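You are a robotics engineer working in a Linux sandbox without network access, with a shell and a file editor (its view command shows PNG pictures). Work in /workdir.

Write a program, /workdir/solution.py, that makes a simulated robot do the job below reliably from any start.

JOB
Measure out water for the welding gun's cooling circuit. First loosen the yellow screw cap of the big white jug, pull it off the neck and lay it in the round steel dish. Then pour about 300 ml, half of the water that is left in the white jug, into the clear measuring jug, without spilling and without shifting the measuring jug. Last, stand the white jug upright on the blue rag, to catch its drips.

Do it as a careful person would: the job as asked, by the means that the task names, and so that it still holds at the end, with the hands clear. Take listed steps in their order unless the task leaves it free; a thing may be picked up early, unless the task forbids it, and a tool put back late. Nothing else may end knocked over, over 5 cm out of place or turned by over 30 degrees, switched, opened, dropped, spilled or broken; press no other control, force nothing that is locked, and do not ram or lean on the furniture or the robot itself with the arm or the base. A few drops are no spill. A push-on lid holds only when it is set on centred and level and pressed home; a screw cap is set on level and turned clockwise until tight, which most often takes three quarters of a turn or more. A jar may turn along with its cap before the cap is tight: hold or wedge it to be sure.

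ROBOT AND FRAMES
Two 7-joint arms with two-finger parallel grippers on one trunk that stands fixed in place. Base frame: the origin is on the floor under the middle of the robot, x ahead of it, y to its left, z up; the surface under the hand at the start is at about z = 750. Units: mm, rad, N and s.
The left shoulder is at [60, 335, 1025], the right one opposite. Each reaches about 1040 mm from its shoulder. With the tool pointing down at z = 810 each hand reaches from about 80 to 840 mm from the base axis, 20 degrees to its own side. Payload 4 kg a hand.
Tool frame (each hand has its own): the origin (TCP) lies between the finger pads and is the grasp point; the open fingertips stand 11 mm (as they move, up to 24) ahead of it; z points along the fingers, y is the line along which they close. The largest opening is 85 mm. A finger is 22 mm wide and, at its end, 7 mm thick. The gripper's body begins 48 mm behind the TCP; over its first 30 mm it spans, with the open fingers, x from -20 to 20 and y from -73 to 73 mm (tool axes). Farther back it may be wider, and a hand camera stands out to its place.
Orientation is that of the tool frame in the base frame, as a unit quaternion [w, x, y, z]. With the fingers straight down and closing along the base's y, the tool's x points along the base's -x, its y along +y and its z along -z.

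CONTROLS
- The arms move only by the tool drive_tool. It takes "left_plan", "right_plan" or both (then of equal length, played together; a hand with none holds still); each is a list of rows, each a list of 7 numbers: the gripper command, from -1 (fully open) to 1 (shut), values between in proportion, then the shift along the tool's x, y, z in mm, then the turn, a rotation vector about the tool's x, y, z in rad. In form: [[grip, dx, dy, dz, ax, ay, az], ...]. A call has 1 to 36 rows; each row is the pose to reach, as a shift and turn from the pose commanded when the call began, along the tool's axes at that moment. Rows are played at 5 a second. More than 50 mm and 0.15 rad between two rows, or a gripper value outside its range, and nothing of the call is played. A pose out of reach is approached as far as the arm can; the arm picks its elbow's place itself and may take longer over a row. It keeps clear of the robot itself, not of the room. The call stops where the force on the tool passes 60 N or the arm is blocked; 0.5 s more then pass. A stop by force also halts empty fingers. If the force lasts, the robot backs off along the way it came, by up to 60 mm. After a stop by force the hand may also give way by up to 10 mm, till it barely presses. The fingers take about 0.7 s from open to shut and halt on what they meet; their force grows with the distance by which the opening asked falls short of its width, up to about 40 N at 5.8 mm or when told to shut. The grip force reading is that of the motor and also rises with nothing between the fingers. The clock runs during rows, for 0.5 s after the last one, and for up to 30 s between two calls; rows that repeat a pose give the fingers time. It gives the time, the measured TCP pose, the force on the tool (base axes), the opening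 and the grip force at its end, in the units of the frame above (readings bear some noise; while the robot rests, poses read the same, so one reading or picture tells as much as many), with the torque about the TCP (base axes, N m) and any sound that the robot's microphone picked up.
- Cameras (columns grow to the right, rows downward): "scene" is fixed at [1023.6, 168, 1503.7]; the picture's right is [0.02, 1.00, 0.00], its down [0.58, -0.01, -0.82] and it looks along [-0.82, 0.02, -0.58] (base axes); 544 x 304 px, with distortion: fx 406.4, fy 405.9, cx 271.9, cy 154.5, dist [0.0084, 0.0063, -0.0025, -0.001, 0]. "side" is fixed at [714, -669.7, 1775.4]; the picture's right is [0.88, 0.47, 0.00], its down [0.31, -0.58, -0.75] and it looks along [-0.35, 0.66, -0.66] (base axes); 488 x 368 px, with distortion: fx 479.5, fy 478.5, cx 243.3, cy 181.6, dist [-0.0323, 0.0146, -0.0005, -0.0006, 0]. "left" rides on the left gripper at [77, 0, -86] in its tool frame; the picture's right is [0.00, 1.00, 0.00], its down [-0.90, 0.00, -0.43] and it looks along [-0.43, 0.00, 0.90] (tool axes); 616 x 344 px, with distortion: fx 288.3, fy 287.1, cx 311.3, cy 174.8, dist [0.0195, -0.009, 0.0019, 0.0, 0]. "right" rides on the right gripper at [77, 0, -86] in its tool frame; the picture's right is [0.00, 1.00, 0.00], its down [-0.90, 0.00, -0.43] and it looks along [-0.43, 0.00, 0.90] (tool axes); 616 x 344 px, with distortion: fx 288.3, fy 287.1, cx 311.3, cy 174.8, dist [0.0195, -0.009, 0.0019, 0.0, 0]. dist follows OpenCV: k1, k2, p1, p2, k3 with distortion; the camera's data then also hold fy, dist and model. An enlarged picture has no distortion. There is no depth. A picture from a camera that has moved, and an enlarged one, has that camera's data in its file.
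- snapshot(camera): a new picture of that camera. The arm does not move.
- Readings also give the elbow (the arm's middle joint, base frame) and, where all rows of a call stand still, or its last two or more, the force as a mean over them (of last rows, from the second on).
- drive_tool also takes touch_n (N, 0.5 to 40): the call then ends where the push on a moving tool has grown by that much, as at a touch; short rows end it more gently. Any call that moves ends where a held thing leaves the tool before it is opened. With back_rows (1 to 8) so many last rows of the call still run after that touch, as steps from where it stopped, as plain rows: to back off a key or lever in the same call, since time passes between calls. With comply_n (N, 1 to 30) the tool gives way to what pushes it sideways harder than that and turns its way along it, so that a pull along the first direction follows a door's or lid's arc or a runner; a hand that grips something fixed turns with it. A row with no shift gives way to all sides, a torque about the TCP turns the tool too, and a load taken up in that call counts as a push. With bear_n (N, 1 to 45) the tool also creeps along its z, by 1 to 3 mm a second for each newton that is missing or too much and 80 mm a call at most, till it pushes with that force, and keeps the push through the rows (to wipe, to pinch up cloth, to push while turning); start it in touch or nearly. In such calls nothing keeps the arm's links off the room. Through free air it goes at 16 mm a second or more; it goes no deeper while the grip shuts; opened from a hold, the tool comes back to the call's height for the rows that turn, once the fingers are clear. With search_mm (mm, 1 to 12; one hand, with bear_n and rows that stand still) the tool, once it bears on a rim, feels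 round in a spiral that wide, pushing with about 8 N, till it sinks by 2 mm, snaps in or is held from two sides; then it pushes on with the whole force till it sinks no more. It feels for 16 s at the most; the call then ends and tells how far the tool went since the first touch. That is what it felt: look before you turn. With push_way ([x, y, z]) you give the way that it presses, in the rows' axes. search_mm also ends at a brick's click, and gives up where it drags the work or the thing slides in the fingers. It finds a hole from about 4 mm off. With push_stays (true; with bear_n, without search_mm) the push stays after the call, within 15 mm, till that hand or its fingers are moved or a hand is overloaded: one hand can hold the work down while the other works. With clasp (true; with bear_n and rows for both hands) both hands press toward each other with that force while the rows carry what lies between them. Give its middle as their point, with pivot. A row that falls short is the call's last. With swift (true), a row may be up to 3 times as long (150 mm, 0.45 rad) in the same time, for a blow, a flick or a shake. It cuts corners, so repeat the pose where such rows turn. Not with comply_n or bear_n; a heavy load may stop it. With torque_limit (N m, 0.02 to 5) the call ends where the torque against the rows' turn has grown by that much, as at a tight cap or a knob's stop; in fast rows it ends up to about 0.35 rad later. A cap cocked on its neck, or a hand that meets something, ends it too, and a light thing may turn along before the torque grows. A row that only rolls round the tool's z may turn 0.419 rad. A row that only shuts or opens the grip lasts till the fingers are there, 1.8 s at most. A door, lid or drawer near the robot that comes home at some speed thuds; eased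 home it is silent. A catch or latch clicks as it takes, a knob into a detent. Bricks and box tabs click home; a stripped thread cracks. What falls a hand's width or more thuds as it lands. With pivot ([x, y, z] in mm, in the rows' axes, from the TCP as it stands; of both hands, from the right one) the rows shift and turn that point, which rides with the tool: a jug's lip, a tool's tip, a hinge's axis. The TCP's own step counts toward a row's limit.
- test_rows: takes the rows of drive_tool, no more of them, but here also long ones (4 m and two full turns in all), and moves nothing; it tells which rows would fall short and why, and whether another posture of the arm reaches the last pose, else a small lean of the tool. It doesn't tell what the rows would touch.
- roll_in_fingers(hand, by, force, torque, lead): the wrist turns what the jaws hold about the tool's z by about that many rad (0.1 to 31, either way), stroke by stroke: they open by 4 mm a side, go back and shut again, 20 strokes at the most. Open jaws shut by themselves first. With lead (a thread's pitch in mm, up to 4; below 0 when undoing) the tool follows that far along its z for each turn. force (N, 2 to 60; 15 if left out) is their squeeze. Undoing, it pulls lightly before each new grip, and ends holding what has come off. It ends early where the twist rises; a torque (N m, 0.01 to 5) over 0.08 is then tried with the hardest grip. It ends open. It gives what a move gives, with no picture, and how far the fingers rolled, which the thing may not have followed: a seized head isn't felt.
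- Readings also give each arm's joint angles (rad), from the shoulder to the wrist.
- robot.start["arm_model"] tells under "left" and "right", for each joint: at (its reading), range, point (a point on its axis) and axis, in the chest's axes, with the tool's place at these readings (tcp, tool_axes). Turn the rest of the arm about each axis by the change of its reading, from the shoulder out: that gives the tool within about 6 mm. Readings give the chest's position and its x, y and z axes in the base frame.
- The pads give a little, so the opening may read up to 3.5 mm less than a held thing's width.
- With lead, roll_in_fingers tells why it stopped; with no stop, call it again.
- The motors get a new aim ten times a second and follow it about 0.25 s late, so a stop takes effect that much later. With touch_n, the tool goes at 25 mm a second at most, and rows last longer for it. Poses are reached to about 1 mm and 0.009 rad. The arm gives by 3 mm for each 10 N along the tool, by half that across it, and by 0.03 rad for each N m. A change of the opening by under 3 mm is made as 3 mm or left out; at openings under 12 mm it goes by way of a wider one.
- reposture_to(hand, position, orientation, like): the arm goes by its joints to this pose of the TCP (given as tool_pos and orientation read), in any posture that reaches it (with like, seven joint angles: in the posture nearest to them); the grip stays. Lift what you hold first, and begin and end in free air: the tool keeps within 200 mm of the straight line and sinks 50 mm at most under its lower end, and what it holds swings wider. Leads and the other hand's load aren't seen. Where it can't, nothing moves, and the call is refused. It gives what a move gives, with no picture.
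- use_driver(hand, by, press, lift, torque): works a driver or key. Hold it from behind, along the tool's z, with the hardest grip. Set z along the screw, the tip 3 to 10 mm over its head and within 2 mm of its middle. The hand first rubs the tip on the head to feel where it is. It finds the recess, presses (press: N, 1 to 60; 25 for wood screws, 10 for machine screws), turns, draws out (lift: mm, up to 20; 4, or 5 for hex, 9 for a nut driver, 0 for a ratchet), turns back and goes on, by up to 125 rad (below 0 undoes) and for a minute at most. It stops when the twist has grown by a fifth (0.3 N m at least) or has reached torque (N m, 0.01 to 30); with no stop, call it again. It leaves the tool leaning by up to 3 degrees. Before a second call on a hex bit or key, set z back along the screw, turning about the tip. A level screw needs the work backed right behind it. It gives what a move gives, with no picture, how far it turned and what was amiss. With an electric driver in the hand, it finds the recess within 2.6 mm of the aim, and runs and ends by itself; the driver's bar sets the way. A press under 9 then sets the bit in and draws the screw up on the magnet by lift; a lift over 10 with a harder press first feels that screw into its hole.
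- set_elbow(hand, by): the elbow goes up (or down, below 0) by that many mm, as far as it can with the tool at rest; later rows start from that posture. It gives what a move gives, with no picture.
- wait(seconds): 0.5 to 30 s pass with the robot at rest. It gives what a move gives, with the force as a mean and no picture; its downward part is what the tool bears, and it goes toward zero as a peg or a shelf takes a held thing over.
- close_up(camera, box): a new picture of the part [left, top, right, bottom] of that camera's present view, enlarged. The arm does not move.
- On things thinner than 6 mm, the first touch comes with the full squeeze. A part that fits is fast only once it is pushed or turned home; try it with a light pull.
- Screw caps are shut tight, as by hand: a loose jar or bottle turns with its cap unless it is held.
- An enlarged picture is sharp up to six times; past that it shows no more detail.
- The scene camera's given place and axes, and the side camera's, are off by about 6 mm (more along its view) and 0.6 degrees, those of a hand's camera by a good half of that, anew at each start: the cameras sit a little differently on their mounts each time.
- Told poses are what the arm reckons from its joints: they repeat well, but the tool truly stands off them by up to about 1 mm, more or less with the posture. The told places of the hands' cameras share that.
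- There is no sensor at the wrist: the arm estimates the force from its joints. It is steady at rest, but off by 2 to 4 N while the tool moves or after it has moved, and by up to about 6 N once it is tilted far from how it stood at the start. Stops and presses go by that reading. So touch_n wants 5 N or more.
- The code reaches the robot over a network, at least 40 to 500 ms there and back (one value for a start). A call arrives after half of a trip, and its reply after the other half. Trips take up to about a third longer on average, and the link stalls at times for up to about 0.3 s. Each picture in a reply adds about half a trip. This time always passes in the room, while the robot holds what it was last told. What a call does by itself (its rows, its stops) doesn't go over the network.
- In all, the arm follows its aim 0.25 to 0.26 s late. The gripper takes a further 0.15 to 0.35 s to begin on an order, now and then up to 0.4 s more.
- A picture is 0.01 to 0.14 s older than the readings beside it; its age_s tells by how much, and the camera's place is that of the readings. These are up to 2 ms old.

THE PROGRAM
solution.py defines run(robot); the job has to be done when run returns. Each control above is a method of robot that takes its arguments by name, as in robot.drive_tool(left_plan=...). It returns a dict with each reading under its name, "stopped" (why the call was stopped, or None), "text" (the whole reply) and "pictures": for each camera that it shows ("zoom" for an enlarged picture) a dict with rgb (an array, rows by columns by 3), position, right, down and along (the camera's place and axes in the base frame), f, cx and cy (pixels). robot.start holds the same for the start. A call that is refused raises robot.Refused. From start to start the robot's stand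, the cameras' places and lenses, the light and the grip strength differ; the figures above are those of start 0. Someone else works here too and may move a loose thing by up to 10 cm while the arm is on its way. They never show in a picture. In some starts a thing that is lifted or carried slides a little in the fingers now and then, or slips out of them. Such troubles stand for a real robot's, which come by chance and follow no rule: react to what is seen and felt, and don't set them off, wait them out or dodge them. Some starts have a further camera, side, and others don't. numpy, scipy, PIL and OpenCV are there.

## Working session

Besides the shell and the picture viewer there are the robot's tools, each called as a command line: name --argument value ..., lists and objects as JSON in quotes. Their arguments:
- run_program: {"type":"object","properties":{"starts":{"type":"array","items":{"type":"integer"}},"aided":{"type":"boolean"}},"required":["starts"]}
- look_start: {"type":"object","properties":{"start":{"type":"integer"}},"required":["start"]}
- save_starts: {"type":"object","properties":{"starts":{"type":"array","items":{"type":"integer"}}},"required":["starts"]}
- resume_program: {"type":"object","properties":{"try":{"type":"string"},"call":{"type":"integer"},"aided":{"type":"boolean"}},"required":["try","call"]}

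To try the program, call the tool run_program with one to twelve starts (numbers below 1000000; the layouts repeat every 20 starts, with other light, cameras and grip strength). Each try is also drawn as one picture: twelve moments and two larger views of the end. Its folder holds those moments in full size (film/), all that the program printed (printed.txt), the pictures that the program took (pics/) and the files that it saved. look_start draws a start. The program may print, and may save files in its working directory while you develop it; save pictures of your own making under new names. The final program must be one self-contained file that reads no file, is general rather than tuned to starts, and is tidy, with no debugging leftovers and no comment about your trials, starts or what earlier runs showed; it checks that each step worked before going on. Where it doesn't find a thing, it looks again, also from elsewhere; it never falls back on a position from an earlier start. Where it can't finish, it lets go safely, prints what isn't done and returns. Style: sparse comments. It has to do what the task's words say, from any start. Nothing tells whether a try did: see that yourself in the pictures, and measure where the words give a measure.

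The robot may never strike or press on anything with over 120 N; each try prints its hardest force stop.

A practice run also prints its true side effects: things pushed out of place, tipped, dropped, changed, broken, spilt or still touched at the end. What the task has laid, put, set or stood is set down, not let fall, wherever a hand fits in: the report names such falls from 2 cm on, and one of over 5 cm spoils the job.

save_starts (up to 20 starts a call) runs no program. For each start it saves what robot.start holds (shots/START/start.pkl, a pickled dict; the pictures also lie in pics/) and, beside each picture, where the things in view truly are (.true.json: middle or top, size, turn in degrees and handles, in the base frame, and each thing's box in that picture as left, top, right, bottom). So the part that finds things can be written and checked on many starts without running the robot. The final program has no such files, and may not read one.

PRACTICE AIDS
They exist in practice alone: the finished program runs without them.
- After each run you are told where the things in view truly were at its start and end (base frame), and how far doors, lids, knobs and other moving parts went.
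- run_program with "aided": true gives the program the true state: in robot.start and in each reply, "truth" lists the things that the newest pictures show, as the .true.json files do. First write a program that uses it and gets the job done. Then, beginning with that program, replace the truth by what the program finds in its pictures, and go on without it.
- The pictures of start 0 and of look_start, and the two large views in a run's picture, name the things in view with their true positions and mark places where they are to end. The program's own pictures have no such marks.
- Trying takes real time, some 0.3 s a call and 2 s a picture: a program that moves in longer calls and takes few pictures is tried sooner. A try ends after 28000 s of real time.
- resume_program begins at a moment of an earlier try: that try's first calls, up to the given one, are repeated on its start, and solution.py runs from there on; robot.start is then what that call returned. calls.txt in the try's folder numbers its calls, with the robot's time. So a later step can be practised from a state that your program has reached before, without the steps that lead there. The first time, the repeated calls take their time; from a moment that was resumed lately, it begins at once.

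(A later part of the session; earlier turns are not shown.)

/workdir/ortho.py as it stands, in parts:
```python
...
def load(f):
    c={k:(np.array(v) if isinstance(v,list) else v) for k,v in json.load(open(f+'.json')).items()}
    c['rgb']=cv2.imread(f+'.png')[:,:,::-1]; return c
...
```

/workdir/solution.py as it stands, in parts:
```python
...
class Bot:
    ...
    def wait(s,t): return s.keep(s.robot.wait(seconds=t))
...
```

```bash
cd /workdir; mkdir -p src; cat > src/a_geo.py <<'E'
"""Uncap the white jug, pour half of its water into the measuring jug, stand it on the rag."""
import cv2
import numpy as np
from scipy.ndimage import map_coordinates
from scipy.spatial.transform import Rotation

X, Y, Z = np.eye(3)
BENCH = 750.0

# Sizes in mm. Jug frame: origin under the neck, x away from the handle, z up.
JUG_TOP, NECK_RADIUS = 268.0, 21.0
BAR, BAR_WIDTH = np.array([-70.0, 0.0, 171.0]), 24.0
LIP = np.array([19.0, 0.0, JUG_TOP])
CAP_WIDTH, CAP_HEIGHT, CAP_MIDDLE = 48.0, 22.0, 260.0
DISH_RIM, DISH_RADIUS, DISH_FLOOR = 42.0, 74.5, 14.0
CUP_RIM, CUP_RADIUS, CUP_FLOOR, CUP_FLOOR_RADIUS = 144.0, 59.3, 4.0, 48.5
CUP_SCALE = ([4.0, 37.5, 67.5, 95.0], [0.0, 250.0, 500.0, 750.0])
RAG_HALF, RAG_TOP = 93.0, 3.0


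class GiveUp(Exception):
    pass


def unit(v):
    return np.asarray(v, float) / np.linalg.norm(v)


def toward(degrees):
    a = np.radians(degrees)
    return np.stack([np.cos(a), np.sin(a), 0 * a], -1)


def bearing(v):
    return np.degrees(np.arctan2(v[1], v[0]))


def wrap(degrees, period=360.0):
    return (degrees + period / 2) % period - period / 2


def apart(a, b):
    return float(np.linalg.norm((a - b)[:2]))


def at_height(point, height):
    return np.array([point[0], point[1], BENCH + height])


def turn(axis, degrees):
    return Rotation.from_rotvec(np.radians(degrees) * axis).as_matrix()


def frame(z, y):
    z = unit(z)
    y = unit(y - z * (y @ z))
    return np.column_stack([np.cross(y, z), y, z])


def downward(yaw):
    """Tool pointing down, its camera on the side of this bearing."""
    return frame(-Z, toward(yaw - 90))


def camera_pose(place, target):
    """Tool pose that puts the hand camera at place, under the fingers, looking at target."""
    along = unit(target - place)
    down = unit(Z - along * along[2])
    axes = frame(0.903 * along - 0.43 * down, np.cross(down, along))
    return place - axes @ [77.0, 0.0, -86.0], axes


def jug_axes(heading, tilt=0.0):
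    return turn(Z, heading) @ turn(Y, tilt)


# The bar is taken from the side, so that the pads bear the jug's tipping moment.
BAR_GRASP = frame(toward(-65) - np.tan(np.radians(15)) * Z, toward(25))


E
cat > src/b_see.py <<'E'
class View:
    """A picture with its camera model, colour maps and edge directions."""

    def __init__(self, picture, shift=np.zeros(3)):
        self.axes = np.array([picture["right"], picture["down"], picture["along"]], float)
        self.place = np.array(picture["position"], float) + shift @ self.axes
        self.focal = np.array([picture["f"], picture.get("fy", picture["f"])], float)
        self.centre = np.array([picture["cx"], picture["cy"]], float)
        self.dist = np.array(picture.get("dist", np.zeros(5)), float)
        rgb = cv2.GaussianBlur(np.asarray(picture["rgb"], np.float32), (0, 0), 0.8) + 4
        r, g, b = cv2.split(rgb)
        self.light = rgb.mean(2)
        self.red = (r - g) / (r + g)
        self.blue = (b - r) / (b + r)
        self.yellow = ((g - b) / (g + b) > 0.3) & (self.red < 0.25) & (self.red > 0) & (r > 60)
        slope = (cv2.Sobel(rgb, -1, 1, 0) + 1j * cv2.Sobel(rgb, -1, 0, 1)) / 8
        twice = (slope ** 2).mean(2)
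        real, imag, power = (cv2.GaussianBlur(m, (0, 0), 1.0) for m in
                             (twice.real.copy(), twice.imag.copy(), (abs(slope) ** 2).mean(2)))
        self.edge = (real + 1j * imag) / (power + 1 + 2 * np.percentile(power, 25))

    def pixel(self, points):
        d = (points - self.place) @ self.axes.T
        xy = np.clip(d[..., :2] / np.maximum(d[..., 2:], 1), -2, 2)
        x, y = xy[..., 0], xy[..., 1]
        k1, k2, p1, p2, k3 = self.dist
        s = x * x + y * y
        radial = 1 + s * (k1 + s * (k2 + s * k3))
        xy = np.stack([x * radial + 2 * p1 * x * y + p2 * (s + 2 * x * x),
                       y * radial + 2 * p2 * x * y + p1 * (s + 2 * y * y)], -1)
        return xy * self.focal + self.centre

    def ground(self, pixels, height):
        """Where these pixels' rays meet the plane at this height over the bench."""
        xy = ((np.reshape(pixels, (-1, 2)) - self.centre) / self.focal)[:, None]
        xy = cv2.undistortPoints(xy, np.eye(3), self.dist)[:, 0]
        rays = np.column_stack([xy, np.ones(len(xy))]) @ self.axes
        return self.place + rays * (BENCH + height - self.place[2]) / np.minimum(rays[:, 2:], -1e-3)

    def sample(self, image, points, outside=0.0):
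        uv = self.pixel(points)
        return map_coordinates(image, [uv[..., 1], uv[..., 0]], order=1, cval=outside)

    def ring(self, centres, radius, axes=np.eye(3), count=48):
        """How well edges follow a circle about each centre, from -1 to 1."""
        out = toward(np.arange(count) * 360 / count) @ axes.T
        points = centres[:, None] + radius * out
        way = (self.pixel(points + np.cross(axes[:, 2], out)) - self.pixel(points)) @ [1, 1j]
        return -(self.sample(self.edge, points) * np.exp(-2j * np.angle(way))).real.mean(1)

    def paleness(self, centres, radius):
        """How much less red a disc about each centre is than the bench round it."""
        out = toward(np.arange(0, 360, 30))
        inner, outer = (self.sample(self.red, centres[:, None] + k * radius * out, 0.15) for k in (0.8, 1.3))
        return np.percentile(outer, 70, axis=1) - np.percentile(inner, 70, axis=1)


def search(score, centre, reach, step):
    """Best place and its score on a grid about centre, refined twice."""
    reach = np.array(reach, float)
    for _ in range(3):
        lines = [np.arange(-(r // step), r // step + 1) * step for r in reach]
        grid = centre + np.stack(np.meshgrid(*lines), -1).reshape(-1, 3)
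        scores = np.concatenate([score(part) for part in np.array_split(grid, len(grid) // 4000 + 1)])
        centre = grid[scores.argmax()]
        reach, step = np.where(reach > 0, 1.01 * step, 0), step / 3
    return centre, float(scores.max())


def find_caps(view, height):
    """Yellow blobs that have the cap's size and shape if their middle is at this height."""
    mask = cv2.morphologyEx(view.yellow.astype(np.uint8), cv2.MORPH_OPEN, np.ones((3, 3)))
    found = []
    for outline in cv2.findContours(mask, cv2.RETR_EXTERNAL, cv2.CHAIN_APPROX_NONE)[0]:
        if len(outline) < 20:
            continue
        hull = cv2.convexHull(view.ground(outline.astype(float), height)[:, :2].astype(np.float32))
        moments, sides = cv2.moments(hull), sorted(cv2.minAreaRect(hull)[1])
        if not 0.8 * CAP_WIDTH < sides[0] < 1.2 * CAP_WIDTH:
            continue
        place = at_height(np.array([moments["m10"], moments["m01"]]) / moments["m00"], height)
        length = CAP_WIDTH + CAP_HEIGHT * apart(place, view.place) / (view.place[2] - place[2])
        if sides[1] < 1.2 * length and moments["m00"] < 0.92 * sides[0] * sides[1]:
            found.append((abs(sides[0] - CAP_WIDTH) + abs(sides[1] - length) / 2, place))
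    return [place for _, place in sorted(found, key=lambda f: f[0])]


def jug_parts():
    """Convex pieces of the white jug, as points in its frame."""
    out = toward(np.arange(0, 360, 22.5) + 11)

    def slab(back, front, half, height):
        corners = np.where(out > 0, [front - 21, half - 21, 0], [back + 21, 21 - half, 0])
        return corners + 21 * out + height * Z

    bar = [[BAR[0], 0, height] + BAR_WIDTH / 2 * out for height in (120, 205)]
    return [np.vstack(part) for part in (
        [slab(-85, 85, 59, 3), slab(-85, 85, 59, 115)],
        [slab(-26, 85, 59, 115), slab(-26, 85, 59, 195), slab(-26, 72, 51, 213), slab(-21, 21, 21, 240)],
        bar, [bar[1], bar[1] + 13 * Z, slab(-21, 21, 21, 225)])]


def find_heading(views, base):
    """The heading whose outline best covers the white of the jug, and the share that it covers."""
    headings, parts = np.arange(0, 360, 2.0), jug_parts()
    gain, area = np.zeros((2, len(headings)))
    for view in views:
        white = np.nanmedian(view.sample(view.red, base + 190 * Z + 40 * toward(headings), np.nan))
        vote = np.clip((0.07 - abs(view.red - min(0.08, np.nan_to_num(white)))) / 0.03, -1, 1)
        vote[view.yellow | (view.light < 60) & (vote > 0)] = 0
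        for i, heading in enumerate(headings):
            mask = np.zeros(vote.shape, np.uint8)
            for part in parts:
                outline = view.pixel(base + part @ jug_axes(heading).T)
                cv2.fillConvexPoly(mask, cv2.convexHull(np.round(16 * outline).astype(np.int32)), 1, shift=4)
            votes = vote[mask > 0]
            gain[i] += votes.sum() / np.sqrt(vote.size)
            area[i] += abs(votes).sum() / np.sqrt(vote.size)
    best = gain.argmax()
    return headings[best], gain[best] / max(area[best], 1e-6)


def find_dish(view, near, reach):
    def score(places):
        rim = places + DISH_RIM * Z
        return view.ring(rim, DISH_RADIUS) * np.clip(view.paleness(rim, DISH_RADIUS) / 0.12, 0, 1)

    place, quality = search(score, at_height(near, 0), [*reach, 0], 5.0)
    return place, quality


def find_cup(view, near, reach):
    """The clear measuring jug, by the circles of its rim and floor."""
    def score(places):
        rim = places + CUP_RIM * Z
        circles = view.ring(rim, CUP_RADIUS) + view.ring(places + CUP_FLOOR * Z, CUP_FLOOR_RADIUS)
        return circles / 2 * np.clip((0.16 - view.paleness(rim, CUP_RADIUS)) / 0.06, 0, 1)

    place, quality = search(score, at_height(near, 0), [*reach, 0], 3.0)
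    return place, quality


def find_rag(view, near, reach):
    """The rag's middle and turn: a square with blue inside and none round it."""
    blue = np.clip((view.blue - 0.15) / 0.1, 0, 1)
    bench = np.clip((view.red - 0.08) / 0.04, 0, 1) * ~view.yellow
    vote = blue - bench
    line = np.linspace(-1, 1, 8)
    square = np.array([[a, b, 0] for a in line for b in line])
    border = square[abs(square).max(1) == 1]
    inside = np.vstack([square * (RAG_HALF - 20), border * (RAG_HALF - 4), border * (RAG_HALF - 11)])
    outside = np.vstack([border * (RAG_HALF + 4), border * (RAG_HALF + 11)])
    fits = []
    for yaw in range(-45, 45, 5):
        def score(places):
            votes = view.sample(vote, places[:, None] + inside @ turn(Z, yaw).T)
            spill = view.sample(blue, places[:, None] + outside @ turn(Z, yaw).T)
            return (votes.sum(1) - spill.sum(1)) / len(inside)

        fits.append((*search(score, at_height(near, RAG_TOP), [*reach, 0], 15.0), yaw))
    return max(fits, key=lambda fit: fit[1])


E
cat > tp.py <<'E'
import pickle,json,time,sys
exec(open('src/a_geo.py').read()+open('src/b_see.py').read())
np.set_printoptions(precision=1,suppress=True,linewidth=170)
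for n in range(20):
    S=pickle.load(open(f'shots/{n}/start.pkl','rb')); v=View(S['pictures']['left'])
    T={t['name']:np.array(t['centre']) for t in json.load(open(f'shots/{n}/pics/000_left.true.json'))['things']}
    J=at_height(T['deionised water jug'],0); t0=time.time()
    caps=find_caps(v,CAP_MIDDLE)
    h=find_heading([v],at_height(caps[0],0) if caps else J); t1=time.time()
    D,qd=find_dish(v,[450,300],[220,500]); t2=time.time()
    M,qm=find_cup(v,[450,300],[220,500]); t3=time.time()
    G,qg,yaw=find_rag(v,[450,100],[220,500]); t4=time.time()
    print(n,'cap',[(c-J)[:2] for c in caps],'head',h[0],round(h[1],2),'dish',(D-J)[:2]-[-30,480],round(qd,2),'cup',(M-J)[:2]-[-20,280],round(qm,2),'rag',(G-J)[:2]-[-40,-241],round(qg,2),yaw,np.diff([t0,t1,t2,t3,t4]))
E
python3 tp.py
```

```text
0 cap [array([  9. , -12.4])] head 90.0 0.93 dish [ 7.8 -3.3] 0.92 cup [ 6.7 -7. ] 0.85 rag [10.  -7.3] 0.69 0 [0.1 0.3 1.2 0.6]
1 cap [array([-0.9, -1.6]), array([163.6,  37.9])] head 88.0 0.93 dish [-7.2 -4.4] 0.89 cup [-4.7  0.3] 0.69 rag [ 0.  -7.3] 0.96 0 [0.1 0.2 1.2 0.6]
2 cap [array([5.4, 1.3]), array([196. ,  66.7])] head 90.0 0.81 dish [4.4 0.6] 0.92 cup [ 4.  -0.3] 0.82 rag [8.3 1. ] 0.89 0 [0.1 0.2 1.3 0.5]
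3 cap [] head 92.0 0.9 dish [-2.8 -1.1] 0.92 cup [ 1.  -3.7] 0.89 rag [171.7 204.3] 0.19 5 [0.1 0.3 1.3 0.5]
4 cap [array([-4.3, -2.8]), array([168.1,  61.4])] head 92.0 0.93 dish [-11.1   2.2] 0.92 cup [-10.3   0.7] 0.83 rag [-5. -4.] 0.93 0 [0.1 0.3 1.2 0.6]
5 cap [array([-2.3,  6. ])] head 92.0 0.83 dish [-5.6  0.6] 0.91 cup [-4.   0.3] 0.79 rag [0.  7.7] 0.86 0 [0.1 0.2 1.1 0.6]
6 cap [array([3.9, 4.9]), array([167.9,  56.9])] head 92.0 0.88 dish [2.8 5. ] 0.92 cup [0.7 5. ] 0.79 rag [6.7 9.3] 0.96 0 [0.1 0.3 1.3 0.5]
7 cap [array([159.9,  46. ])] head 356.0 -0.43 dish [ 0.6 -2.2] 0.91 cup [-0.7 -1. ] 0.73 rag [-1.7  6. ] 0.97 0 [0.1 0.3 1.3 0.6]
8 cap [array([-4.4,  3.7]), array([178.3,  49. ])] head 90.0 0.86 dish [-6.7  0.6] 0.9 cup [-6.3  2.7] 0.81 rag [-1.7  2.7] 0.97 0 [0.1 0.3 1.4 0.7]
9 cap [array([ 2.3, -1.6])] head 92.0 0.91 dish [0.  1.7] 0.92 cup [ 0. -1.] 0.83 rag [3.3 1. ] 0.62 0 [0.1 0.3 1.4 0.6]
10 cap [array([ 6.5, -0.8]), array([176.8,  61.5])] head 90.0 0.89 dish [7.2 3.9] 0.91 cup [4.7 1.3] 0.81 rag [8.3 1. ] 0.93 0 [0.1 0.2 1.2 0.6]
11 cap [array([-0.3,  6.8])] head 94.0 0.85 dish [ 3.9 -0.6] 0.92 cup [1.7 1.3] 0.8 rag [ 0.  12.7] 0.82 0 [0.1 0.3 1.4 0.6]
12 cap [array([-4.3, -1.1]), array([152.7,  70.3])] head 90.0 0.9 dish [-9.4  2.8] 0.9 cup [-9.3  1. ] 0.75 rag [-3.3  1. ] 0.89 0 [0.1 0.3 1.4 0.7]
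13 cap [] head 86.0 0.91 dish [-0.6  4.4] 0.8 cup [-4.   1.7] 0.9 rag [161.7 222.7] 0.2 0 [0.1 0.3 1.4 0.6]
14 cap [array([153.8,  40.7])] head 4.0 -0.25 dish [-5.  -6.7] 0.89 cup [-5.  -1.7] 0.7 rag [0. 1.] 0.97 0 [0.1 0.3 1.3 0.6]
15 cap [array([-0.6, -4. ]), array([185.3,  61.1])] head 90.0 0.83 dish [-2.2 -7.2] 0.92 cup [-3.3 -5.3] 0.85 rag [ 1.7 -7.3] 0.83 0 [0.1 0.2 1.2 0.6]
16 cap [array([158.8,  44.3])] head 356.0 -0.33 dish [-4.4 -2.2] 0.9 cup [-4.7 -3. ] 0.72 rag [-5.  -5.7] 0.97 0 [0.1 0.3 1.5 0.6]
17 cap [array([ 1.3, -4.5]), array([187.1,  40.6]), array([ 197. , -321.3])] head 90.0 0.88 dish [ 6.1 -0.6] 0.92 cup [ 2.7 -3. ] 0.81 rag [ 0. -4.] 0.96 0 [0.1 0.3 1.4 0.6]
18 cap [array([-5.1,  0.5]), array([167.7,  34.4])] head 90.0 0.93 dish [-4.4  0.6] 0.9 cup [-5.3  4.7] 0.71 rag [-6.7  1. ] 0.97 0 [0.1 0.3 1.5 0.7]
19 cap [array([-0.3,  2.1]), array([177.4,  43.3]), array([ 186.1, -301.2])] head 90.0 0.9 dish [-4.4  2.8] 0.92 cup [-4.   3.3] 0.78 rag [3.3 1. ] 0.97 0 [0.1 0.2 1.3 0.6]
```

```bash
cd /workdir; cat > src/c_rig.py <<'E'
class Rig:
    """The robot, driven by poses in the base frame."""

    def __init__(self, robot):
        self.robot, self.state = robot, robot.start
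        self.grips = {"left": -1.0, "right": -1.0}
        self.camera_shift = np.zeros(3)

    def call(self, control, **arguments):
        """Runs a control and returns why it stopped, if it did."""
        try:
            self.state = getattr(self.robot, control)(**arguments)
            return self.state["stopped"]
        except self.robot.Refused as refusal:
            self.state = self.robot.wait(seconds=0.5)
            return f"refused: {refusal}"

    def pose(self, hand):
        w, x, y, z = self.state[hand + "_orientation"]
        return np.array(self.state[hand + "_tool_pos"], float), Rotation.from_quat([x, y, z, w]).as_matrix()

    def holds(self, hand, width):
        return self.grips[hand] == 1 and abs(self.state[hand + "_grip_width"] - width + 1) < 5

    def rows(self, hand, poses):
        place, axes = self.pose(hand)
        return [[self.grips[hand], *(axes.T @ (p - place)).tolist(),
                 *Rotation.from_matrix(axes.T @ a).as_rotvec().tolist()] for p, a in poses]

    def follow(self, hand, poses, most=18, **options):
        for i in range(0, len(poses), most):
            stop = self.call("drive_tool", **{hand + "_plan": self.rows(hand, poses[i:i + most])}, **options)
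            if stop:
                return stop

    def line(self, hand, place, axes=None, step=35.0, swing=6.0):
        start, start_axes = self.pose(hand)
        change = np.zeros(3) if axes is None else Rotation.from_matrix(axes @ start_axes.T).as_rotvec()
        count = int(max(np.linalg.norm(place - start) / step, np.degrees(np.linalg.norm(change)) / swing)) + 1
        return [(start + k * (place - start), Rotation.from_rotvec(k * change).as_matrix() @ start_axes)
                for k in np.arange(1, count + 1) / count]

    def move(self, hand, place, axes=None, **pace):
        stop = self.follow(hand, self.line(hand, place, axes, **pace))
        if stop or np.linalg.norm(self.pose(hand)[0] - place) > 25:
            raise Setback(f"the {hand} hand fell short: {stop}")

    def rise(self, hand, height):
        place = self.pose(hand)[0]
        if place[2] < BENCH + height - 3:
            self.move(hand, at_height(place, height), step=20)

    def feel(self, hand, place, axes=None, force=7.0):
        """Moves slowly; returns the stop if something is touched on the way."""
        return self.follow(hand, self.line(hand, place, axes, step=4.5), touch_n=force)

    def roll(self, hand, wrist):
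        """Rolls the tool about its own axis to this angle of the last joint."""
        angle = wrist - self.state[hand + "_joint angles"][6]
        steps = np.linspace(0, angle, int(abs(angle) / 0.3) + 2)[1:].tolist()
        self.call("drive_tool", **{hand + "_plan": [[self.grips[hand], 0, 0, 0, 0, 0, a] for a in steps]})

    def grip(self, hand, opening):
        self.grips[hand] = 1 - 2 * opening / 85
        self.call("drive_tool", **{hand + "_plan": [[self.grips[hand], 0, 0, 0, 0, 0, 0]] * 2})

    def reposture(self, hand, place, axes, like):
        x, y, z, w = Rotation.from_matrix(axes).as_quat().tolist()
        stop = self.call("reposture_to", hand=hand, position=place.tolist(), orientation=[w, x, y, z], like=like)
        if stop:
            raise Setback(f"the {hand} arm could not change its posture: {stop}")

    def look(self):
        return View(self.robot.snapshot(camera="left")["pictures"]["left"], self.camera_shift)


E
python3 - <<'E'
s=open('/workdir/src/a_geo.py').read()
s=s.replace('''class GiveUp(Exception):
    pass
''','''class Setback(Exception):
    """A step did not work as planned."""
''')
open('/workdir/src/a_geo.py','w').write(s)
E
cat > src/d_job.py <<'E'
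LOOKOUTS = np.array([[480, 200, 1200], [460, 380, 1200], [470, 40, 1170], [560, 200, 1170], [380, 200, 1200]], float)
RIGHT_REST = np.array([470.0, -240.0, 1130.0])
WORK_AREA = np.array([450.0, 250.0]), (240, 550)
GRASP_HEADING, POUR_HEADING = 150.0, 160.0


class Job:
    def __init__(self, robot):
        self.rig = Rig(robot)
        self.jug = self.dish = self.cup = self.rag = None

    def make_ready(self):
        rig = self.rig
        rig.move("right", np.array([420.0, -220.0, 1190.0]))
        rig.reposture("right", RIGHT_REST, jug_axes(GRASP_HEADING) @ BAR_GRASP, [-0.5, 0.5, 0, 1.8, -1.1, 1.6, -0.8])
        rig.reposture("left", LOOKOUTS[0], downward(0), [0.3, 0.4, 0, 0.9, 0, 1.9, -0.3])

    def survey(self, name, finder):
        """Looks over the bench from one place after another until the finder gives something."""
        self.rig.rise("left", 330)
        for place in LOOKOUTS:
            self.rig.move("left", place, downward(0))
            found = finder(self.rig.look())
            if found is not None:
                return found
        raise Setback(f"{name} is not to be seen")

    def capped_jug(self, view):
        for cap in find_caps(view, CAP_MIDDLE):
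            heading, quality = find_heading([view], at_height(cap, 0))
            if quality > 0.6:
                return at_height(cap, 0), heading, view

    def cap_below(self, place, yaw):
        self.rig.move("left", at_height(place, CAP_MIDDLE + 56), downward(yaw), swing=8)
        view = self.rig.look()
        caps = [cap for cap in find_caps(view, CAP_MIDDLE) if apart(cap, place) < 25]
        if not caps:
            raise Setback("the white jug is not where it was seen")
        return caps[0], view

    def take_cap(self):
        rig = self.rig
        self.jug, heading, wide = self.survey("the white jug", self.capped_jug)
        self.dish = find_dish(wide, *WORK_AREA)[0]
        self.cup = find_cup(wide, *WORK_AREA)[0]
        self.rag = find_rag(wide, *WORK_AREA)[0]
        swing = wrap(GRASP_HEADING - heading)
        yaw = wrap(heading - 60 + swing / 2, 180) - 30 - swing / 2
        other = yaw + (90 if yaw < -30 else -90)
        rig.move("left", at_height(self.jug, 380), downward(yaw))

        # Seen from two sides, the cap shows how the camera sits on its mount.
        first, _ = self.cap_below(self.jug, yaw)
        second, across = self.cap_below(self.jug, other)
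        third, view = self.cap_below(self.jug, yaw)
        error = np.linalg.solve((downward(other) - downward(yaw))[:2, :2], (third - second)[:2])
        error = downward(yaw)[:, :2] @ error
        if apart(first, third) > 3 or np.linalg.norm(error) > 25:
            raise Setback("the white jug moved")
        rig.camera_shift = rig.camera_shift + view.axes @ error
        self.jug = at_height(third + error, 0)
        LOG('calibrated', error, 'jug', self.jug, 'heading', heading)

        rig.move("left", at_height(self.jug, CAP_MIDDLE + 50), downward(yaw))
        touched = rig.feel("left", at_height(self.jug, CAP_MIDDLE + 3), downward(yaw))
        caps = find_caps(rig.look(), CAP_MIDDLE)
        LOG('at cap', caps, touched)
        if touched:
            raise Setback("the white jug moved")
        rig.grip("left", 0)
        if not rig.holds("left", CAP_WIDTH):
            raise Setback("the cap is not in the hand")
        LOG('heading before turn', find_heading([rig.look()], self.jug))
        rig.move("left", at_height(self.jug, CAP_MIDDLE + 3), downward(yaw + swing), swing=4)
        self.heading, quality = find_heading([rig.look()], self.jug)
        LOG('heading after turn', self.heading, quality)

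    def take_bar(self):
        rig = self.rig
        axes = jug_axes(self.heading) @ BAR_GRASP
        bar, way = self.jug + jug_axes(self.heading) @ BAR, unit(axes[:, 2] * [1, 1, 0])
        rig.grips["right"] = 0.05
        rig.move("right", bar - 130 * way, axes)
        rig.move("right", bar - 65 * way, axes, step=15)
        if rig.feel("right", bar, axes, force=8):
            raise Setback("the fingers met the jug before its handle")
        rig.grip("right", 0)
        if not rig.holds("right", BAR_WIDTH):
            raise Setback("the handle is not in the hand")
        LOG('bar')

    def undo_cap(self):
        rig = self.rig
        for _ in range(3):
            stop = rig.call("roll_in_fingers", hand="left", by=-12, force=30, torque=2.0, lead=-3)
            LOG('roll', stop)
            if stop and "come off" in stop:
                break
        else:
            raise Setback("the cap does not come off")
        rig.grip("left", 0)
        rig.move("left", at_height(rig.pose("left")[0], 330), step=12)
        rig.roll("left", -0.5)
        LOG('cap off')

    def lay_cap(self):
        rig = self.rig
        rig.move("left", at_height(self.cup + [130, -100, 0], 300), downward(0))
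        rig.move("left", at_height(self.cup + [130, 100, 0], 270), downward(0))
        rig.move("left", at_height(self.dish, 250), downward(0))
        self.dish, quality = find_dish(rig.look(), self.dish, (130, 130))
        LOG('dish', self.dish, quality)
        rig.move("left", at_height(self.dish, 85), downward(0), step=25)
        LOG('dish low', find_dish(rig.look(), self.dish, (130, 130)))
        LOG('touch', rig.feel("left", at_height(self.dish, 20), downward(0), force=6), rig.pose("left")[0])
        rig.grip("left", 70)
        rig.rise("left", 150)
        rig.grips["left"] = -1.0
        rig.move("left", at_height((self.dish + self.cup) / 2 + 30 * X, 330), downward(0))
        view = rig.look()
        self.cup, quality = find_cup(view, self.cup, (130, 130))
        LOG('cup', self.cup, quality, 'cap', find_caps(view, DISH_FLOOR + 11), 'dish', find_dish(view, self.dish, (130, 130)))

    def pouring(self, tilt):
        axes = jug_axes(POUR_HEADING, tilt)
        lowest = min((np.vstack(jug_parts()) - LIP) @ axes[2])
        lip = at_height(self.cup, CUP_RIM + max(25 - lowest, 42))
        return lip + axes @ (BAR - LIP), axes @ BAR_GRASP

    def watch(self, side, height=235):
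        self.rig.move("left", *camera_pose(self.cup + 300 * toward(side) + height * Z, self.cup + 130 * Z))
        return self.rig.look()

    def pour(self):
        rig = self.rig
        LOG('watch', find_cup(self.watch(125), self.cup, (130, 130)))
        rig.move("right", rig.pose("right")[0] + 30 * Z, step=8)
        rig.move("right", at_height(rig.pose("right")[0], self.pouring(0)[0][2] - BENCH), step=15)
        LOG('lifted')
        rig.move("right", *self.pouring(0), step=20, swing=3)
        LOG('over cup')
        LOG('stop', rig.follow("right", [self.pouring(t) for t in np.arange(3, 86, 3)]))
        LOG('tilted')
        LOG('watch 90', find_cup(self.watch(90), self.cup, (130, 130)))
        LOG('watch high', find_cup(self.watch(125, 400), self.cup, (130, 130)))
        LOG('watch', find_cup(self.watch(125), self.cup, (130, 130)))
        LOG('stop', rig.follow("right", [self.pouring(t) for t in np.arange(80, -1, -4)]))

    def rag_seen(self):
        self.rig.move("left", *camera_pose(self.rag + [0, 350, 320], self.rag + 40 * Z))
        self.rag, quality, yaw = find_rag(self.rig.look(), self.rag, (130, 130))
        LOG('rag', self.rag, quality, yaw)
        return np.clip(170 + wrap(yaw - 170, 90), 150, 180)

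    def stand_jug(self):
        rig = self.rig

        def over(heading, height):
            return self.rag + height * Z + jug_axes(heading) @ BAR, jug_axes(heading) @ BAR_GRASP

        rig.move("right", *over(170, 165), step=20, swing=3)
        rig.rise("left", 300)
        heading = self.rag_seen()
        rig.move("right", *over(heading, 165), step=20, swing=3)
        rig.move("right", *over(heading, 45), step=15)
        heading = self.rag_seen()
        LOG('touch', rig.feel("right", *over(heading, -10), force=8), rig.pose("right")[0])
        self.rag_seen()
        rig.grip("right", 42)
        place, axes = rig.pose("right")
        way = unit(axes[:, 2] * [1, 1, 0])
        LOG('back', rig.feel("right", place - 50 * way))
        rig.move("right", place - 130 * way + 30 * Z)
        self.rag_seen()


def run(robot):
    job = Job(robot)
    for step in (job.make_ready, job.take_cap, job.take_bar, job.undo_cap, job.lay_cap, job.pour, job.stand_jug):
        try:
            step()
        except Setback as e:
            LOG('SETBACK', step.__name__, e)
            job.rig.call("wait", seconds=2)
            for cam in robot.start["pictures"]:
                print(cam, [(t['name'], t['centre'], t.get('tilt')) for t in robot.snapshot(camera=cam).get('truth', [])])
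            return
E
cat > src/dev.py <<'E'


np.set_printoptions(precision=1, suppress=True, linewidth=200)
_rig = []
_init, _look, _call = Rig.__init__, Rig.look, Rig.call
def _i(self, robot):
    _init(self, robot); _rig.append(self)
def _l(self):
    r = self.robot.snapshot(camera="left")
    if 'truth' in r:
        print('      truth', [(t['name'][:9], [round(c) for c in t['centre']], t.get('yaw'), t.get('tilt')) for t in r['truth'] if t['name'] != 'marker pen'])
    return View(r["pictures"]["left"], self.camera_shift)
def _c(self, control, **a):
    s = _call(self, control, **a)
    if s: print('      stop', control, self.state['clock'], s)
    for l in self.state['text'].split('\n'):
        if 'sound' in l.lower() or 'heard' in l.lower(): print('      sound', self.state['clock'], l[:200])
    return s
Rig.__init__, Rig.look, Rig.call = _i, _l, _c
def LOG(*a):
    s = _rig[0].state
    print(s['clock'], *a, '| w', s['left_grip_width'], s['right_grip_width'], 'FR', s['right_wrist_force'])
E
cat > build.sh <<'E'
cat src/a_geo.py src/b_see.py src/c_rig.py src/d_job.py src/dev.py > solution.py
E
sh build.sh; python3 -c "import solution"
```

```text
(no output)
```

run_program --starts '[0,2]' --aided true

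```text
start 0: the program ran to its end; ended at 174 s after 70 calls; force stops 0; side effects: none; picture: runs/008_start0/film.png
truly, at the start (base frame, mm): deionised water jug middle [450.0, 150.0, 884.0], turned -90.0 degrees; measuring jug middle [445.0, 430.0, 822.0], turned 0.0 degrees; shop rag middle [413.0, -92.0, 753.0], its own corners [[316.0, 2.0, 753.0], [317.0, -183.0, 753.0], [503.0, -183.0, 755.0], [503.0, 2.0, 753.0]], 100% lying open; lid middle [450.0, 150.0, 1010.0], turned -90.0 degrees; marker pen middle [568.0, -90.0, 759.0], turned -95.0 degrees
truly, at the end (base frame, mm): deionised water jug middle [416.0, -96.0, 888.0], turned 0.0 degrees; measuring jug middle [404.0, 440.0, 822.0], turned 8.0 degrees; shop rag middle [412.0, -92.0, 753.0], its own corners [[315.0, 3.0, 753.0], [316.0, -183.0, 753.0], [502.0, -183.0, 755.0], [502.0, 2.0, 753.0]], 100% lying open; marker pen middle [568.0, -90.0, 759.0], turned -95.0 degrees; worn electrode cap middle [630.0, -75.0, 761.0], turned -90.0 degrees; worn electrode cap middle [650.0, -30.0, 761.0], turned -90.0 degrees; worn electrode cap middle [630.0, 15.0, 761.0], turned -90.0 degrees; reinforcing bracket middle [606.0, 164.0, 775.0], turned -88.0 degrees; reinforcing bracket middle [610.0, 92.0, 775.0], turned -83.0 degrees; blue bracket tray middle [610.0, 200.0, 759.0], turned -90.0 degrees; reinforcing bracket middle [610.0, 236.0, 775.0], turned -96.0 degrees; reinforcing bracket middle [606.0, 308.0, 775.0], turned -86.0 degrees
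truly, parts that move: clamp switch turns from 0 (shut) to 60 (open) degrees: 0 at the start, 0 to 0 on the way, 0 at the end; green cooling water valve turns from 0 (shut) to 90 (open) degrees: 0 at the start, 0 to 0 on the way, 0 at the end; blue air valve turns from 0 (shut) to 90 (open) degrees: 0 at the start, 0 to 0 on the way, 0 at the end
, -75, 761], -90.0, 0), ('reinforci', [606, 308, 775], -86.0, 0), ('worn elec', [650, -30, 761], -90.0, 0), ('worn elec', [630, 15, 761], -90.0, 0)]
156.8 rag [413.3 -91.7 753. ] 0.956678032875061 0 | w 85.3 23.9 FR [0.4, -0.3, -8.2]
      truth [('deionised', [416, -96, 927], 0.0, 1), ('measuring', [404, 440, 822], 8.0, 0), ('shop rag', [413, -92, 753], None, None), ('worn elec', [630, -75, 761], -90.0, 0), ('worn elec', [650, -30, 761], -90.0, 0), ('worn elec', [630, 15, 761], -90.0, 0), ('reinforci', [610, 92, 775], -83.0, 0), ('reinforci', [606, 164, 775], -88.0, 0), ('blue brac', [610, 200, 759], -90.0, 0), ('reinforci', [610, 236, 775], -96.0, 0), ('reinforci', [606, 308, 775], -86.0, 0), ('clamp swi', [441, -480, 839], None, None)]
162.4 rag [411.7 -90.  753. ] 0.502215564250946 0 | w 85.3 23.9 FR [0.2, -1.9, -7.9]
      stop drive_tool 165.7 stopped in row 12 (right hand): the force on the tool changed by as much as was asked; the commanded pose now lies on the row's line, as far along as the tool got
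165.7 touch stopped in row 12 (right hand): the force on the tool changed by as much as was asked; the commanded pose now lies on the row's line, as far along as the tool got [482.8 -91.5 930.3] | w 85.3 23.9 FR [2.2, -0.5, -5.0]
      truth [('deionised', [415, -94, 889], 0.0, 1), ('measuring', [404, 440, 822], 8.0, 0), ('shop rag', [412, -92, 753], None, None), ('worn elec', [630, -75, 761], -90.0, 0), ('worn elec', [650, -30, 761], -90.0, 0), ('worn elec', [630, 15, 761], -90.0, 0), ('reinforci', [610, 92, 775], -83.0, 0), ('reinforci', [606, 164, 775], -88.0, 0), ('blue brac', [610, 200, 759], -90.0, 0), ('reinforci', [610, 236, 775], -96.0, 0), ('reinforci', [606, 308, 775], -86.0, 0), ('clamp swi', [441, -480, 839], None, None)]
166.5 rag [410. -90. 753.] 0.3333333432674408 0 | w 85.3 23.9 FR [1.5, -0.9, -4.9]
171.3 back None | w 85.3 42.1 FR [-0.2, -0.2, 2.2]
      truth [('deionised', [416, -96, 888], 0.0, 0), ('measuring', [404, 440, 822], 8.0, 0), ('shop rag', [412, -92, 753], None, None), ('worn elec', [630, -75, 761], -90.0, 0), ('worn elec', [650, -30, 761], -90.0, 0), ('clamp swi', [441, -480, 839], None, None), ('worn elec', [630, 15, 761], -90.0, 0), ('reinforci', [606, 164, 775], -88.0, 0), ('reinforci', [610, 92, 775], -83.0, 0), ('blue brac', [610, 200, 759], -90.0, 0), ('reinforci', [610, 236, 775], -96.0, 0), ('reinforci', [606, 308, 775], -86.0, 0)]
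173.3 rag [410. -90. 753.] 0.3324102461338043 0 | w 85.3 42.1 FR [0.9, 1.0, 0.9]

start 2: the program ran to its end; ended at 196 s after 71 calls; force stops 0; side effects: measuring jug was pushed out of place; picture: runs/008_start2/film.png
truly, at the start (base frame, mm): deionised water jug middle [400.0, 100.0, 884.0], turned -90.0 degrees; measuring jug middle [395.0, 380.0, 822.0], turned 0.0 degrees; shop rag middle [363.0, -142.0, 753.0], its own corners [[266.0, -48.0, 753.0], [267.0, -233.0, 753.0], [453.0, -233.0, 755.0], [453.0, -48.0, 753.0]], 100% lying open; lid middle [400.0, 100.0, 1010.0], turned -90.0 degrees; marker pen middle [518.0, -140.0, 759.0], turned -95.0 degrees; reinforcing bracket middle [560.0, 42.0, 775.0], turned -83.0 degrees; worn electrode cap middle [580.0, -35.0, 761.0], turned -90.0 degrees; worn electrode cap middle [580.0, -125.0, 761.0], turned -90.0 degrees; reinforcing bracket middle [556.0, 114.0, 775.0], turned -88.0 degrees; worn electrode cap middle [600.0, -80.0, 761.0], turned -90.0 degrees
truly, at the end (base frame, mm): deionised water jug middle [361.0, -138.0, 888.0], turned 15.0 degrees; measuring jug middle [416.0, 460.0, 822.0], turned 5.0 degrees; shop rag middle [362.0, -144.0, 753.0], its own corners [[267.0, -49.0, 753.0], [266.0, -235.0, 753.0], [452.0, -236.0, 755.0], [453.0, -51.0, 753.0]], 100% lying open; marker pen middle [518.0, -140.0, 759.0], turned -95.0 degrees; worn electrode cap middle [580.0, -125.0, 761.0], turned -90.0 degrees; worn electrode cap middle [600.0, -80.0, 761.0], turned -90.0 degrees; clamp switch middle [391.0, -530.0, 839.0], turned to 0.0 degrees (shut 0.0, open 60.0); worn electrode cap middle [580.0, -35.0, 761.0], turned -90.0 degrees; reinforcing bracket middle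 [556.0, 114.0, 775.0], turned -88.0 degrees; reinforcing bracket middle [560.0, 42.0, 775.0], turned -83.0 degrees; blue bracket tray middle [560.0, 150.0, 759.0], turned -90.0 degrees; reinforcing bracket middle [560.0, 186.0, 775.0], turned -96.0 degrees; blue reset button middle [305.0, -530.0, 834.0], slid to -0.0 (shut 0.0, open 4.0); reinforcing bracket middle [556.0, 258.0, 775.0], turned -86.0 degrees; weld switch middle [391.0, -605.0, 839.0], turned to 0.0 degrees (shut 0.0, open 60.0); zero count button middle [305.0, -605.0, 834.0], slid to -0.0 (shut 0.0, open 4.0)
truly, parts that move: clamp switch turns from 0 (shut) to 60 (open) degrees: 0 at the start, 0 to 0 on the way, 0 at the end; blue reset button slides from 0 (shut) to 4 (open) mm: -0 at the start, -0 to -0 on the way, -0 at the end; blue air valve turns from 0 (shut) to 90 (open) degrees: 0 at the start, 0 to 0 on the way, 0 at the end; weld switch turns from 0 (shut) to 60 (open) degrees: 0 at the start, 0 to 0 on the way, 0 at the end; zero count button slides from 0 (shut) to 4 (open) mm: -0 at the start, -0 to -0 on the way, -0 at the end
', [366, -153, 918], 15.0, 7), ('measuring', [416, 460, 822], 5.0, 0), ('shop rag', [363, -142, 753], None, None), ('worn elec', [580, -125, 761], -90.0, 0), ('worn elec', [600, -80, 761], -90.0, 0), ('worn elec', [580, -35, 761], -90.0, 0), ('reinforci', [560, 42, 775], -83.0, 0), ('reinforci', [556, 114, 775], -88.0, 0), ('blue brac', [560, 150, 759], -90.0, 0), ('reinforci', [560, 186, 775], -96.0, 0), ('reinforci', [556, 258, 775], -86.0, 0), ('clamp swi', [391, -530, 839], None, None), ('blue rese', [305, -530, 834], None, None)]
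182.7 rag [ 363.3 -140.   753. ] 0.4154459238052368 0 | w 84.7 24.4 FR [-0.1, -0.4, -6.4]
      stop drive_tool 185.8 stopped in row 9 (right hand): the force on the tool changed by as much as was asked; the commanded pose now lies on the row's line, as far along as the tool got
185.8 touch stopped in row 9 (right hand): the force on the tool changed by as much as was asked; the commanded pose now lies on the row's line, as far along as the tool got [ 435.3 -141.1  941.7] | w 84.7 24.4 FR [-1.3, 1.2, -2.7]
      truth [('deionised', [366, -151, 892], 15.0, 7), ('measuring', [416, 460, 822], 5.0, 0), ('shop rag', [362, -143, 753], None, None), ('worn elec', [580, -125, 761], -90.0, 0), ('worn elec', [600, -80, 761], -90.0, 0), ('worn elec', [580, -35, 761], -90.0, 0), ('reinforci', [560, 42, 775], -83.0, 0), ('reinforci', [556, 114, 775], -88.0, 0), ('blue brac', [560, 150, 759], -90.0, 0), ('reinforci', [560, 186, 775], -96.0, 0), ('reinforci', [556, 258, 775], -86.0, 0), ('clamp swi', [391, -530, 839], None, None), ('blue rese', [305, -530, 834], None, None)]
186.8 rag [ 363.3 -141.7  753. ] 0.3120262324810028 0 | w 84.7 24.4 FR [-0.4, 0.8, -3.1]
193.2 back None | w 84.7 42.3 FR [-1.5, -0.2, 3.4]
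      truth [('deionised', [361, -138, 888], 15.0, 0), ('measuring', [416, 460, 822], 5.0, 0), ('shop rag', [362, -144, 753], None, None), ('worn elec', [580, -125, 761], -90.0, 0), ('worn elec', [600, -80, 761], -90.0, 0), ('clamp swi', [391, -530, 839], None, None), ('worn elec', [580, -35, 761], -90.0, 0), ('reinforci', [556, 114, 775], -88.0, 0), ('reinforci', [560, 42, 775], -83.0, 0), ('blue brac', [560, 150, 759], -90.0, 0), ('reinforci', [560, 186, 775], -96.0, 0), ('blue rese', [305, -530, 834], None, None), ('reinforci', [556, 258, 775], -86.0, 0), ('weld swit', [391, -605, 839], None, None), ('zero coun', [305, -605, 834], None, None)]
195.8 rag [ 363.3 -141.7  753. ] 0.2809047996997833 0 | w 84.7 42.3 FR [0.5, 1.1, 1.4]
```

```bash
cd /workdir; cat > pr.py <<'E'
import sys,re
for d in sys.argv[1:]:
    print('=====',d)
    last=None
    for l in open(f'runs/{d}/printed.txt'):
        l=l.rstrip()
        if l.strip().startswith('truth'):
            t=re.findall(r"\('(deionised|measuring|lid|shop rag|parts dis)', (\[.*?\]), (.*?), (.*?)\)",l)
            s=' '.join(f"{a[:4]}{b}{c},{e}" for a,b,c,e in t if a!='shop rag' or 1).replace('None,None','')
            if s!=last: print('        T',s)
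            last=s
        else: print(re.sub(r'(\d\.\d\d)\d+',r'\1',l).replace('array','').replace('the force on the tool changed by as much as was asked; the commanded pose now lies on the row\'s line, as far along as the tool got','TOUCH')[:260])
E
python3 pr.py 008_start0 008_start2
```

```text
===== 008_start0
        T deio[450, 150, 884]-90.0,0 meas[445, 430, 822]0.0,0 shop[413, -92, 753] lid[450, 150, 1010]-90.0,0
34.2 calibrated [ 8.6 -5.5  0. ] jug [450.6 148.3 750. ] heading 92.0 | w 85.3 85.3 FR [0.7, 0.5, -0.8]
38.1 at cap [([ 448.4,  149. , 1010. ])] None | w 85.3 85.3 FR [1.5, -0.2, -0.2]
40.7 heading before turn (np.float64(90.0), np.float64(0.94)) | w 47.6 85.3 FR [1.6, -0.2, -0.2]
        T deio[450, 147, 884]-32.0,0 meas[445, 430, 822]0.0,0 shop[413, -92, 753] lid[450, 147, 1010]-32.0,0
44.6 heading after turn 150.0 0.88 | w 47.6 85.3 FR [1.6, -0.2, -0.3]
55.0 bar | w 47.6 23.9 FR [-0.3, -1.0, -2.0]
      stop roll_in_fingers 93.5 it has come off its thread and is still held
93.5 roll it has come off its thread and is still held | w 46.8 23.9 FR [0.2, 1.0, -0.7]
98.8 cap off | w 46.8 23.9 FR [-0.7, -1.4, -1.0]
        T deio[450, 144, 884]-30.0,0 meas[445, 430, 822]0.0,0 shop[413, -92, 753] lid[414, 635, 1007]-102.0,0 part[420, 630, 771]-90.0,0
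104.3 dish [422.2 626.7 750. ] 0.86 | w 46.3 23.9 FR [0.9, -1.7, -0.1]
        T deio[451, 144, 884]-30.0,0 meas[445, 430, 822]0.0,0 shop[413, -92, 753] lid[421, 628, 842]-102.0,0 part[420, 630, 771]-90.0,0
106.6 dish low (([425. , 628.3, 750. ]), 0.60) | w 46.3 23.9 FR [1.0, -0.7, -0.7]
      stop drive_tool 110.3 stopped in row 14 (left hand): TOUCH
110.3 touch stopped in row 14 (left hand): TOUCH [421.8 626.4 785.8] | w 46.3 23.9 FR [0.5, 0.4, 0.3]
        T deio[451, 145, 884]-30.0,0 meas[445, 430, 822]0.0,0 shop[413, -92, 753] lid[422, 629, 775]-102.0,0 part[420, 630, 771]-90.0,0
115.7 cup [432. 429. 750.] 0.78 cap [([425.2, 629.6, 775. ])] dish (([424.4, 626.7, 750. ]), 0.88) | w 85.3 23.9 FR [0.0, 0.0, 0.1]
        T deio[450, 145, 884]-30.0,0 meas[445, 430, 822]0.0,0 shop[413, -92, 753] lid[422, 629, 775]-102.0,0 part[420, 630, 771]-90.0,0
121.9 watch (([430. , 432.3, 750. ]), 0.52) | w 85.3 23.9 FR [-0.4, -0.9, 0.9]
127.2 lifted | w 85.3 23.9 FR [-0.6, -1.3, -9.1]
131.6 over cup | w 85.3 23.9 FR [2.2, -1.9, -8.3]
      stop drive_tool 135.9 stopped in row 18 (right hand): the arm was blocked; the commanded pose is now the measured one
135.9 stop stopped in row 18 (right hand): the arm was blocked; the commanded pose is now the measured one | w 85.3 23.9 FR [2.0, -2.5, -6.7]
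135.9 tilted | w 85.3 23.9 FR [2.0, -2.5, -6.7]
        T deio[541, 382, 928]-10.0,49 meas[416, 443, 822]14.0,0 shop[413, -92, 753] lid[422, 629, 775]-102.0,0 part[420, 630, 771]-90.0,0
137.7 watch 90 (([402. , 442.3, 750. ]), 0.62) | w 85.3 23.9 FR [0.4, -0.2, -7.0]
        T deio[542, 382, 926]-10.0,49 meas[415, 443, 822]14.0,0 shop[413, -92, 753] lid[422, 629, 775]-102.0,0 part[420, 630, 771]-90.0,0
140.2 watch high (([401. , 437.3, 750. ]), 0.60) | w 85.3 23.9 FR [0.7, 0.3, -6.1]
        T deio[541, 382, 926]-10.0,49 meas[414, 443, 822]14.0,0 shop[413, -92, 753] lid[422, 629, 775]-102.0,0 part[420, 630, 771]-90.0,0
142.1 watch (([398.3, 441.7, 750. ]), 0.49) | w 85.3 23.9 FR [0.7, -1.4, -7.1]
      stop drive_tool 143.8 refused: row 1 steps farther than a row can; nothing moved
143.8 stop refused: row 1 steps farther than a row can; nothing moved | w 85.3 23.9 FR [0.7, -1.4, -6.8]
        T deio[406, -92, 1045]-10.0,0 meas[404, 440, 822]8.0,0 shop[413, -92, 753]
156.8 rag [413.3 -91.7 753. ] 0.95 0 | w 85.3 23.9 FR [0.4, -0.3, -8.2]
        T deio[416, -96, 927]0.0,1 meas[404, 440, 822]8.0,0 shop[413, -92, 753]
162.4 rag [411.7 -90.  753. ] 0.50 0 | w 85.3 23.9 FR [0.2, -1.9, -7.9]
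      stop drive_tool 165.7 stopped in row 12 (right hand): TOUCH
165.7 touch stopped in row 12 (right hand): TOUCH [482.8 -91.5 930.3] | w 85.3 23.9 FR [2.2, -0.5, -5.0]
        T deio[415, -94, 889]0.0,1 meas[404, 440, 822]8.0,0 shop[412, -92, 753]
166.5 rag [410. -90. 753.] 0.33 0 | w 85.3 23.9 FR [1.5, -0.9, -4.9]
171.3 back None | w 85.3 42.1 FR [-0.2, -0.2, 2.2]
        T deio[416, -96, 888]0.0,0 meas[404, 440, 822]8.0,0 shop[412, -92, 753]
173.3 rag [410. -90. 753.] 0.33 0 | w 85.3 42.1 FR [0.9, 1.0, 0.9]
===== 008_start2
        T deio[400, 100, 884]-90.0,0 meas[395, 380, 822]0.0,0 shop[363, -142, 753] lid[400, 100, 1010]-90.0,0
38.6 calibrated [4.7 0.6 0. ] jug [400.8  99.5 750. ] heading 94.0 | w 85.3 85.3 FR [-2.4, 0.1, 1.1]
43.1 at cap [([ 401.5,   99.9, 1010. ])] None | w 85.3 85.3 FR [-2.5, 0.5, 1.1]
45.5 heading before turn (np.float64(90.0), np.float64(0.87)) | w 47.3 85.3 FR [-2.4, 0.5, 1.0]
        T deio[400, 98, 884]-34.0,0 meas[395, 380, 822]0.0,0 shop[363, -142, 753] lid[400, 98, 1010]-34.0,0
49.9 heading after turn 152.0 0.83 | w 47.3 85.3 FR [-2.4, 0.5, 1.1]
61.0 bar | w 47.3 23.5 FR [-4.7, -2.3, 3.8]
      stop roll_in_fingers 99.1 it has come off its thread and is still held
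99.1 roll it has come off its thread and is still held | w 47.3 23.5 FR [-1.6, -0.2, 1.8]
105.1 cap off | w 47.3 23.5 FR [-2.7, -0.1, 2.5]
        T deio[402, 96, 884]-31.0,0 meas[395, 380, 822]0.0,0 shop[363, -142, 753] lid[368, 575, 996]-97.0,1 part[370, 580, 771]-90.0,0
111.3 dish [371.1 578.9 750. ] 0.86 | w 47.3 23.5 FR [-2.3, 0.8, 2.7]
        T deio[402, 96, 884]-31.0,0 meas[395, 380, 822]0.0,0 shop[363, -142, 753] lid[372, 578, 831]-97.0,1 part[370, 580, 771]-90.0,0
114.0 dish low (([371.1, 578.9, 750. ]), 0.50) | w 47.3 23.5 FR [-0.3, 1.0, 1.6]
      stop drive_tool 118.0 stopped in row 14 (left hand): TOUCH
118.0 touch stopped in row 14 (left hand): TOUCH [371.8 579.7 785.7] | w 47.3 23.5 FR [-0.8, 2.3, 1.9]
        T deio[402, 95, 884]-31.0,0 meas[395, 380, 822]0.0,0 shop[363, -142, 753] lid[372, 580, 775]-98.0,0 part[370, 580, 771]-90.0,0
123.8 cup [381.  381.7 750. ] 0.74 cap [([373.9, 579.1, 775. ])] dish (([371.1, 577.2, 750. ]), 0.86) | w 84.7 23.5 FR [-0.9, 1.7, 1.8]
130.5 watch (([381.3, 380.7, 750. ]), 0.51) | w 84.7 23.5 FR [-1.2, 2.0, 1.3]
136.5 lifted | w 84.7 24.1 FR [-0.7, 0.3, -6.0]
140.3 over cup | w 84.7 24.1 FR [-1.7, -0.4, -8.4]
148.4 stop None | w 84.7 24.1 FR [-2.4, -0.6, -6.9]
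148.4 tilted | w 84.7 24.1 FR [-2.4, -0.6, -6.9]
        T deio[514, 323, 1016]27.0,79 meas[416, 460, 822]5.0,0 shop[363, -142, 753] lid[372, 581, 775]-98.0,0 part[370, 581, 771]-90.0,0
150.5 watch 90 (([400.7, 459. , 750. ]), 0.51) | w 84.7 24.1 FR [-1.6, 0.5, -7.6]
153.4 watch high (([401.7, 457. , 750. ]), 0.45) | w 84.7 24.1 FR [-1.0, -0.7, -8.8]
        T deio[514, 326, 1015]27.0,78 meas[416, 460, 822]5.0,0 shop[363, -142, 753] lid[372, 581, 775]-98.0,0 part[370, 581, 771]-90.0,0
155.9 watch (([402. , 459.7, 750. ]), 0.40) | w 84.7 24.1 FR [-4.2, 0.2, -7.4]
163.4 stop None | w 84.7 24.1 FR [-1.9, 1.2, -7.3]
        T deio[358, -152, 1039]5.0,7 meas[416, 460, 822]5.0,0 shop[363, -142, 753]
176.0 rag [ 365.  -141.7  753. ] 0.95 0 | w 84.7 24.4 FR [-0.3, 0.6, -6.7]
        T deio[366, -153, 918]15.0,7 meas[416, 460, 822]5.0,0 shop[363, -142, 753]
182.7 rag [ 363.3 -140.   753. ] 0.41 0 | w 84.7 24.4 FR [-0.1, -0.4, -6.4]
      stop drive_tool 185.8 stopped in row 9 (right hand): TOUCH
185.8 touch stopped in row 9 (right hand): TOUCH [ 435.3 -141.1  941.7] | w 84.7 24.4 FR [-1.3, 1.2, -2.7]
        T deio[366, -151, 892]15.0,7 meas[416, 460, 822]5.0,0 shop[362, -143, 753]
186.8 rag [ 363.3 -141.7  753. ] 0.31 0 | w 84.7 24.4 FR [-0.4, 0.8, -3.1]
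193.2 back None | w 84.7 42.3 FR [-1.5, -0.2, 3.4]
        T deio[361, -138, 888]15.0,0 meas[416, 460, 822]5.0,0 shop[362, -144, 753]
195.8 rag [ 363.3 -141.7  753. ] 0.28 0 | w 84.7 42.3 FR [0.5, 1.1, 1.4]
```

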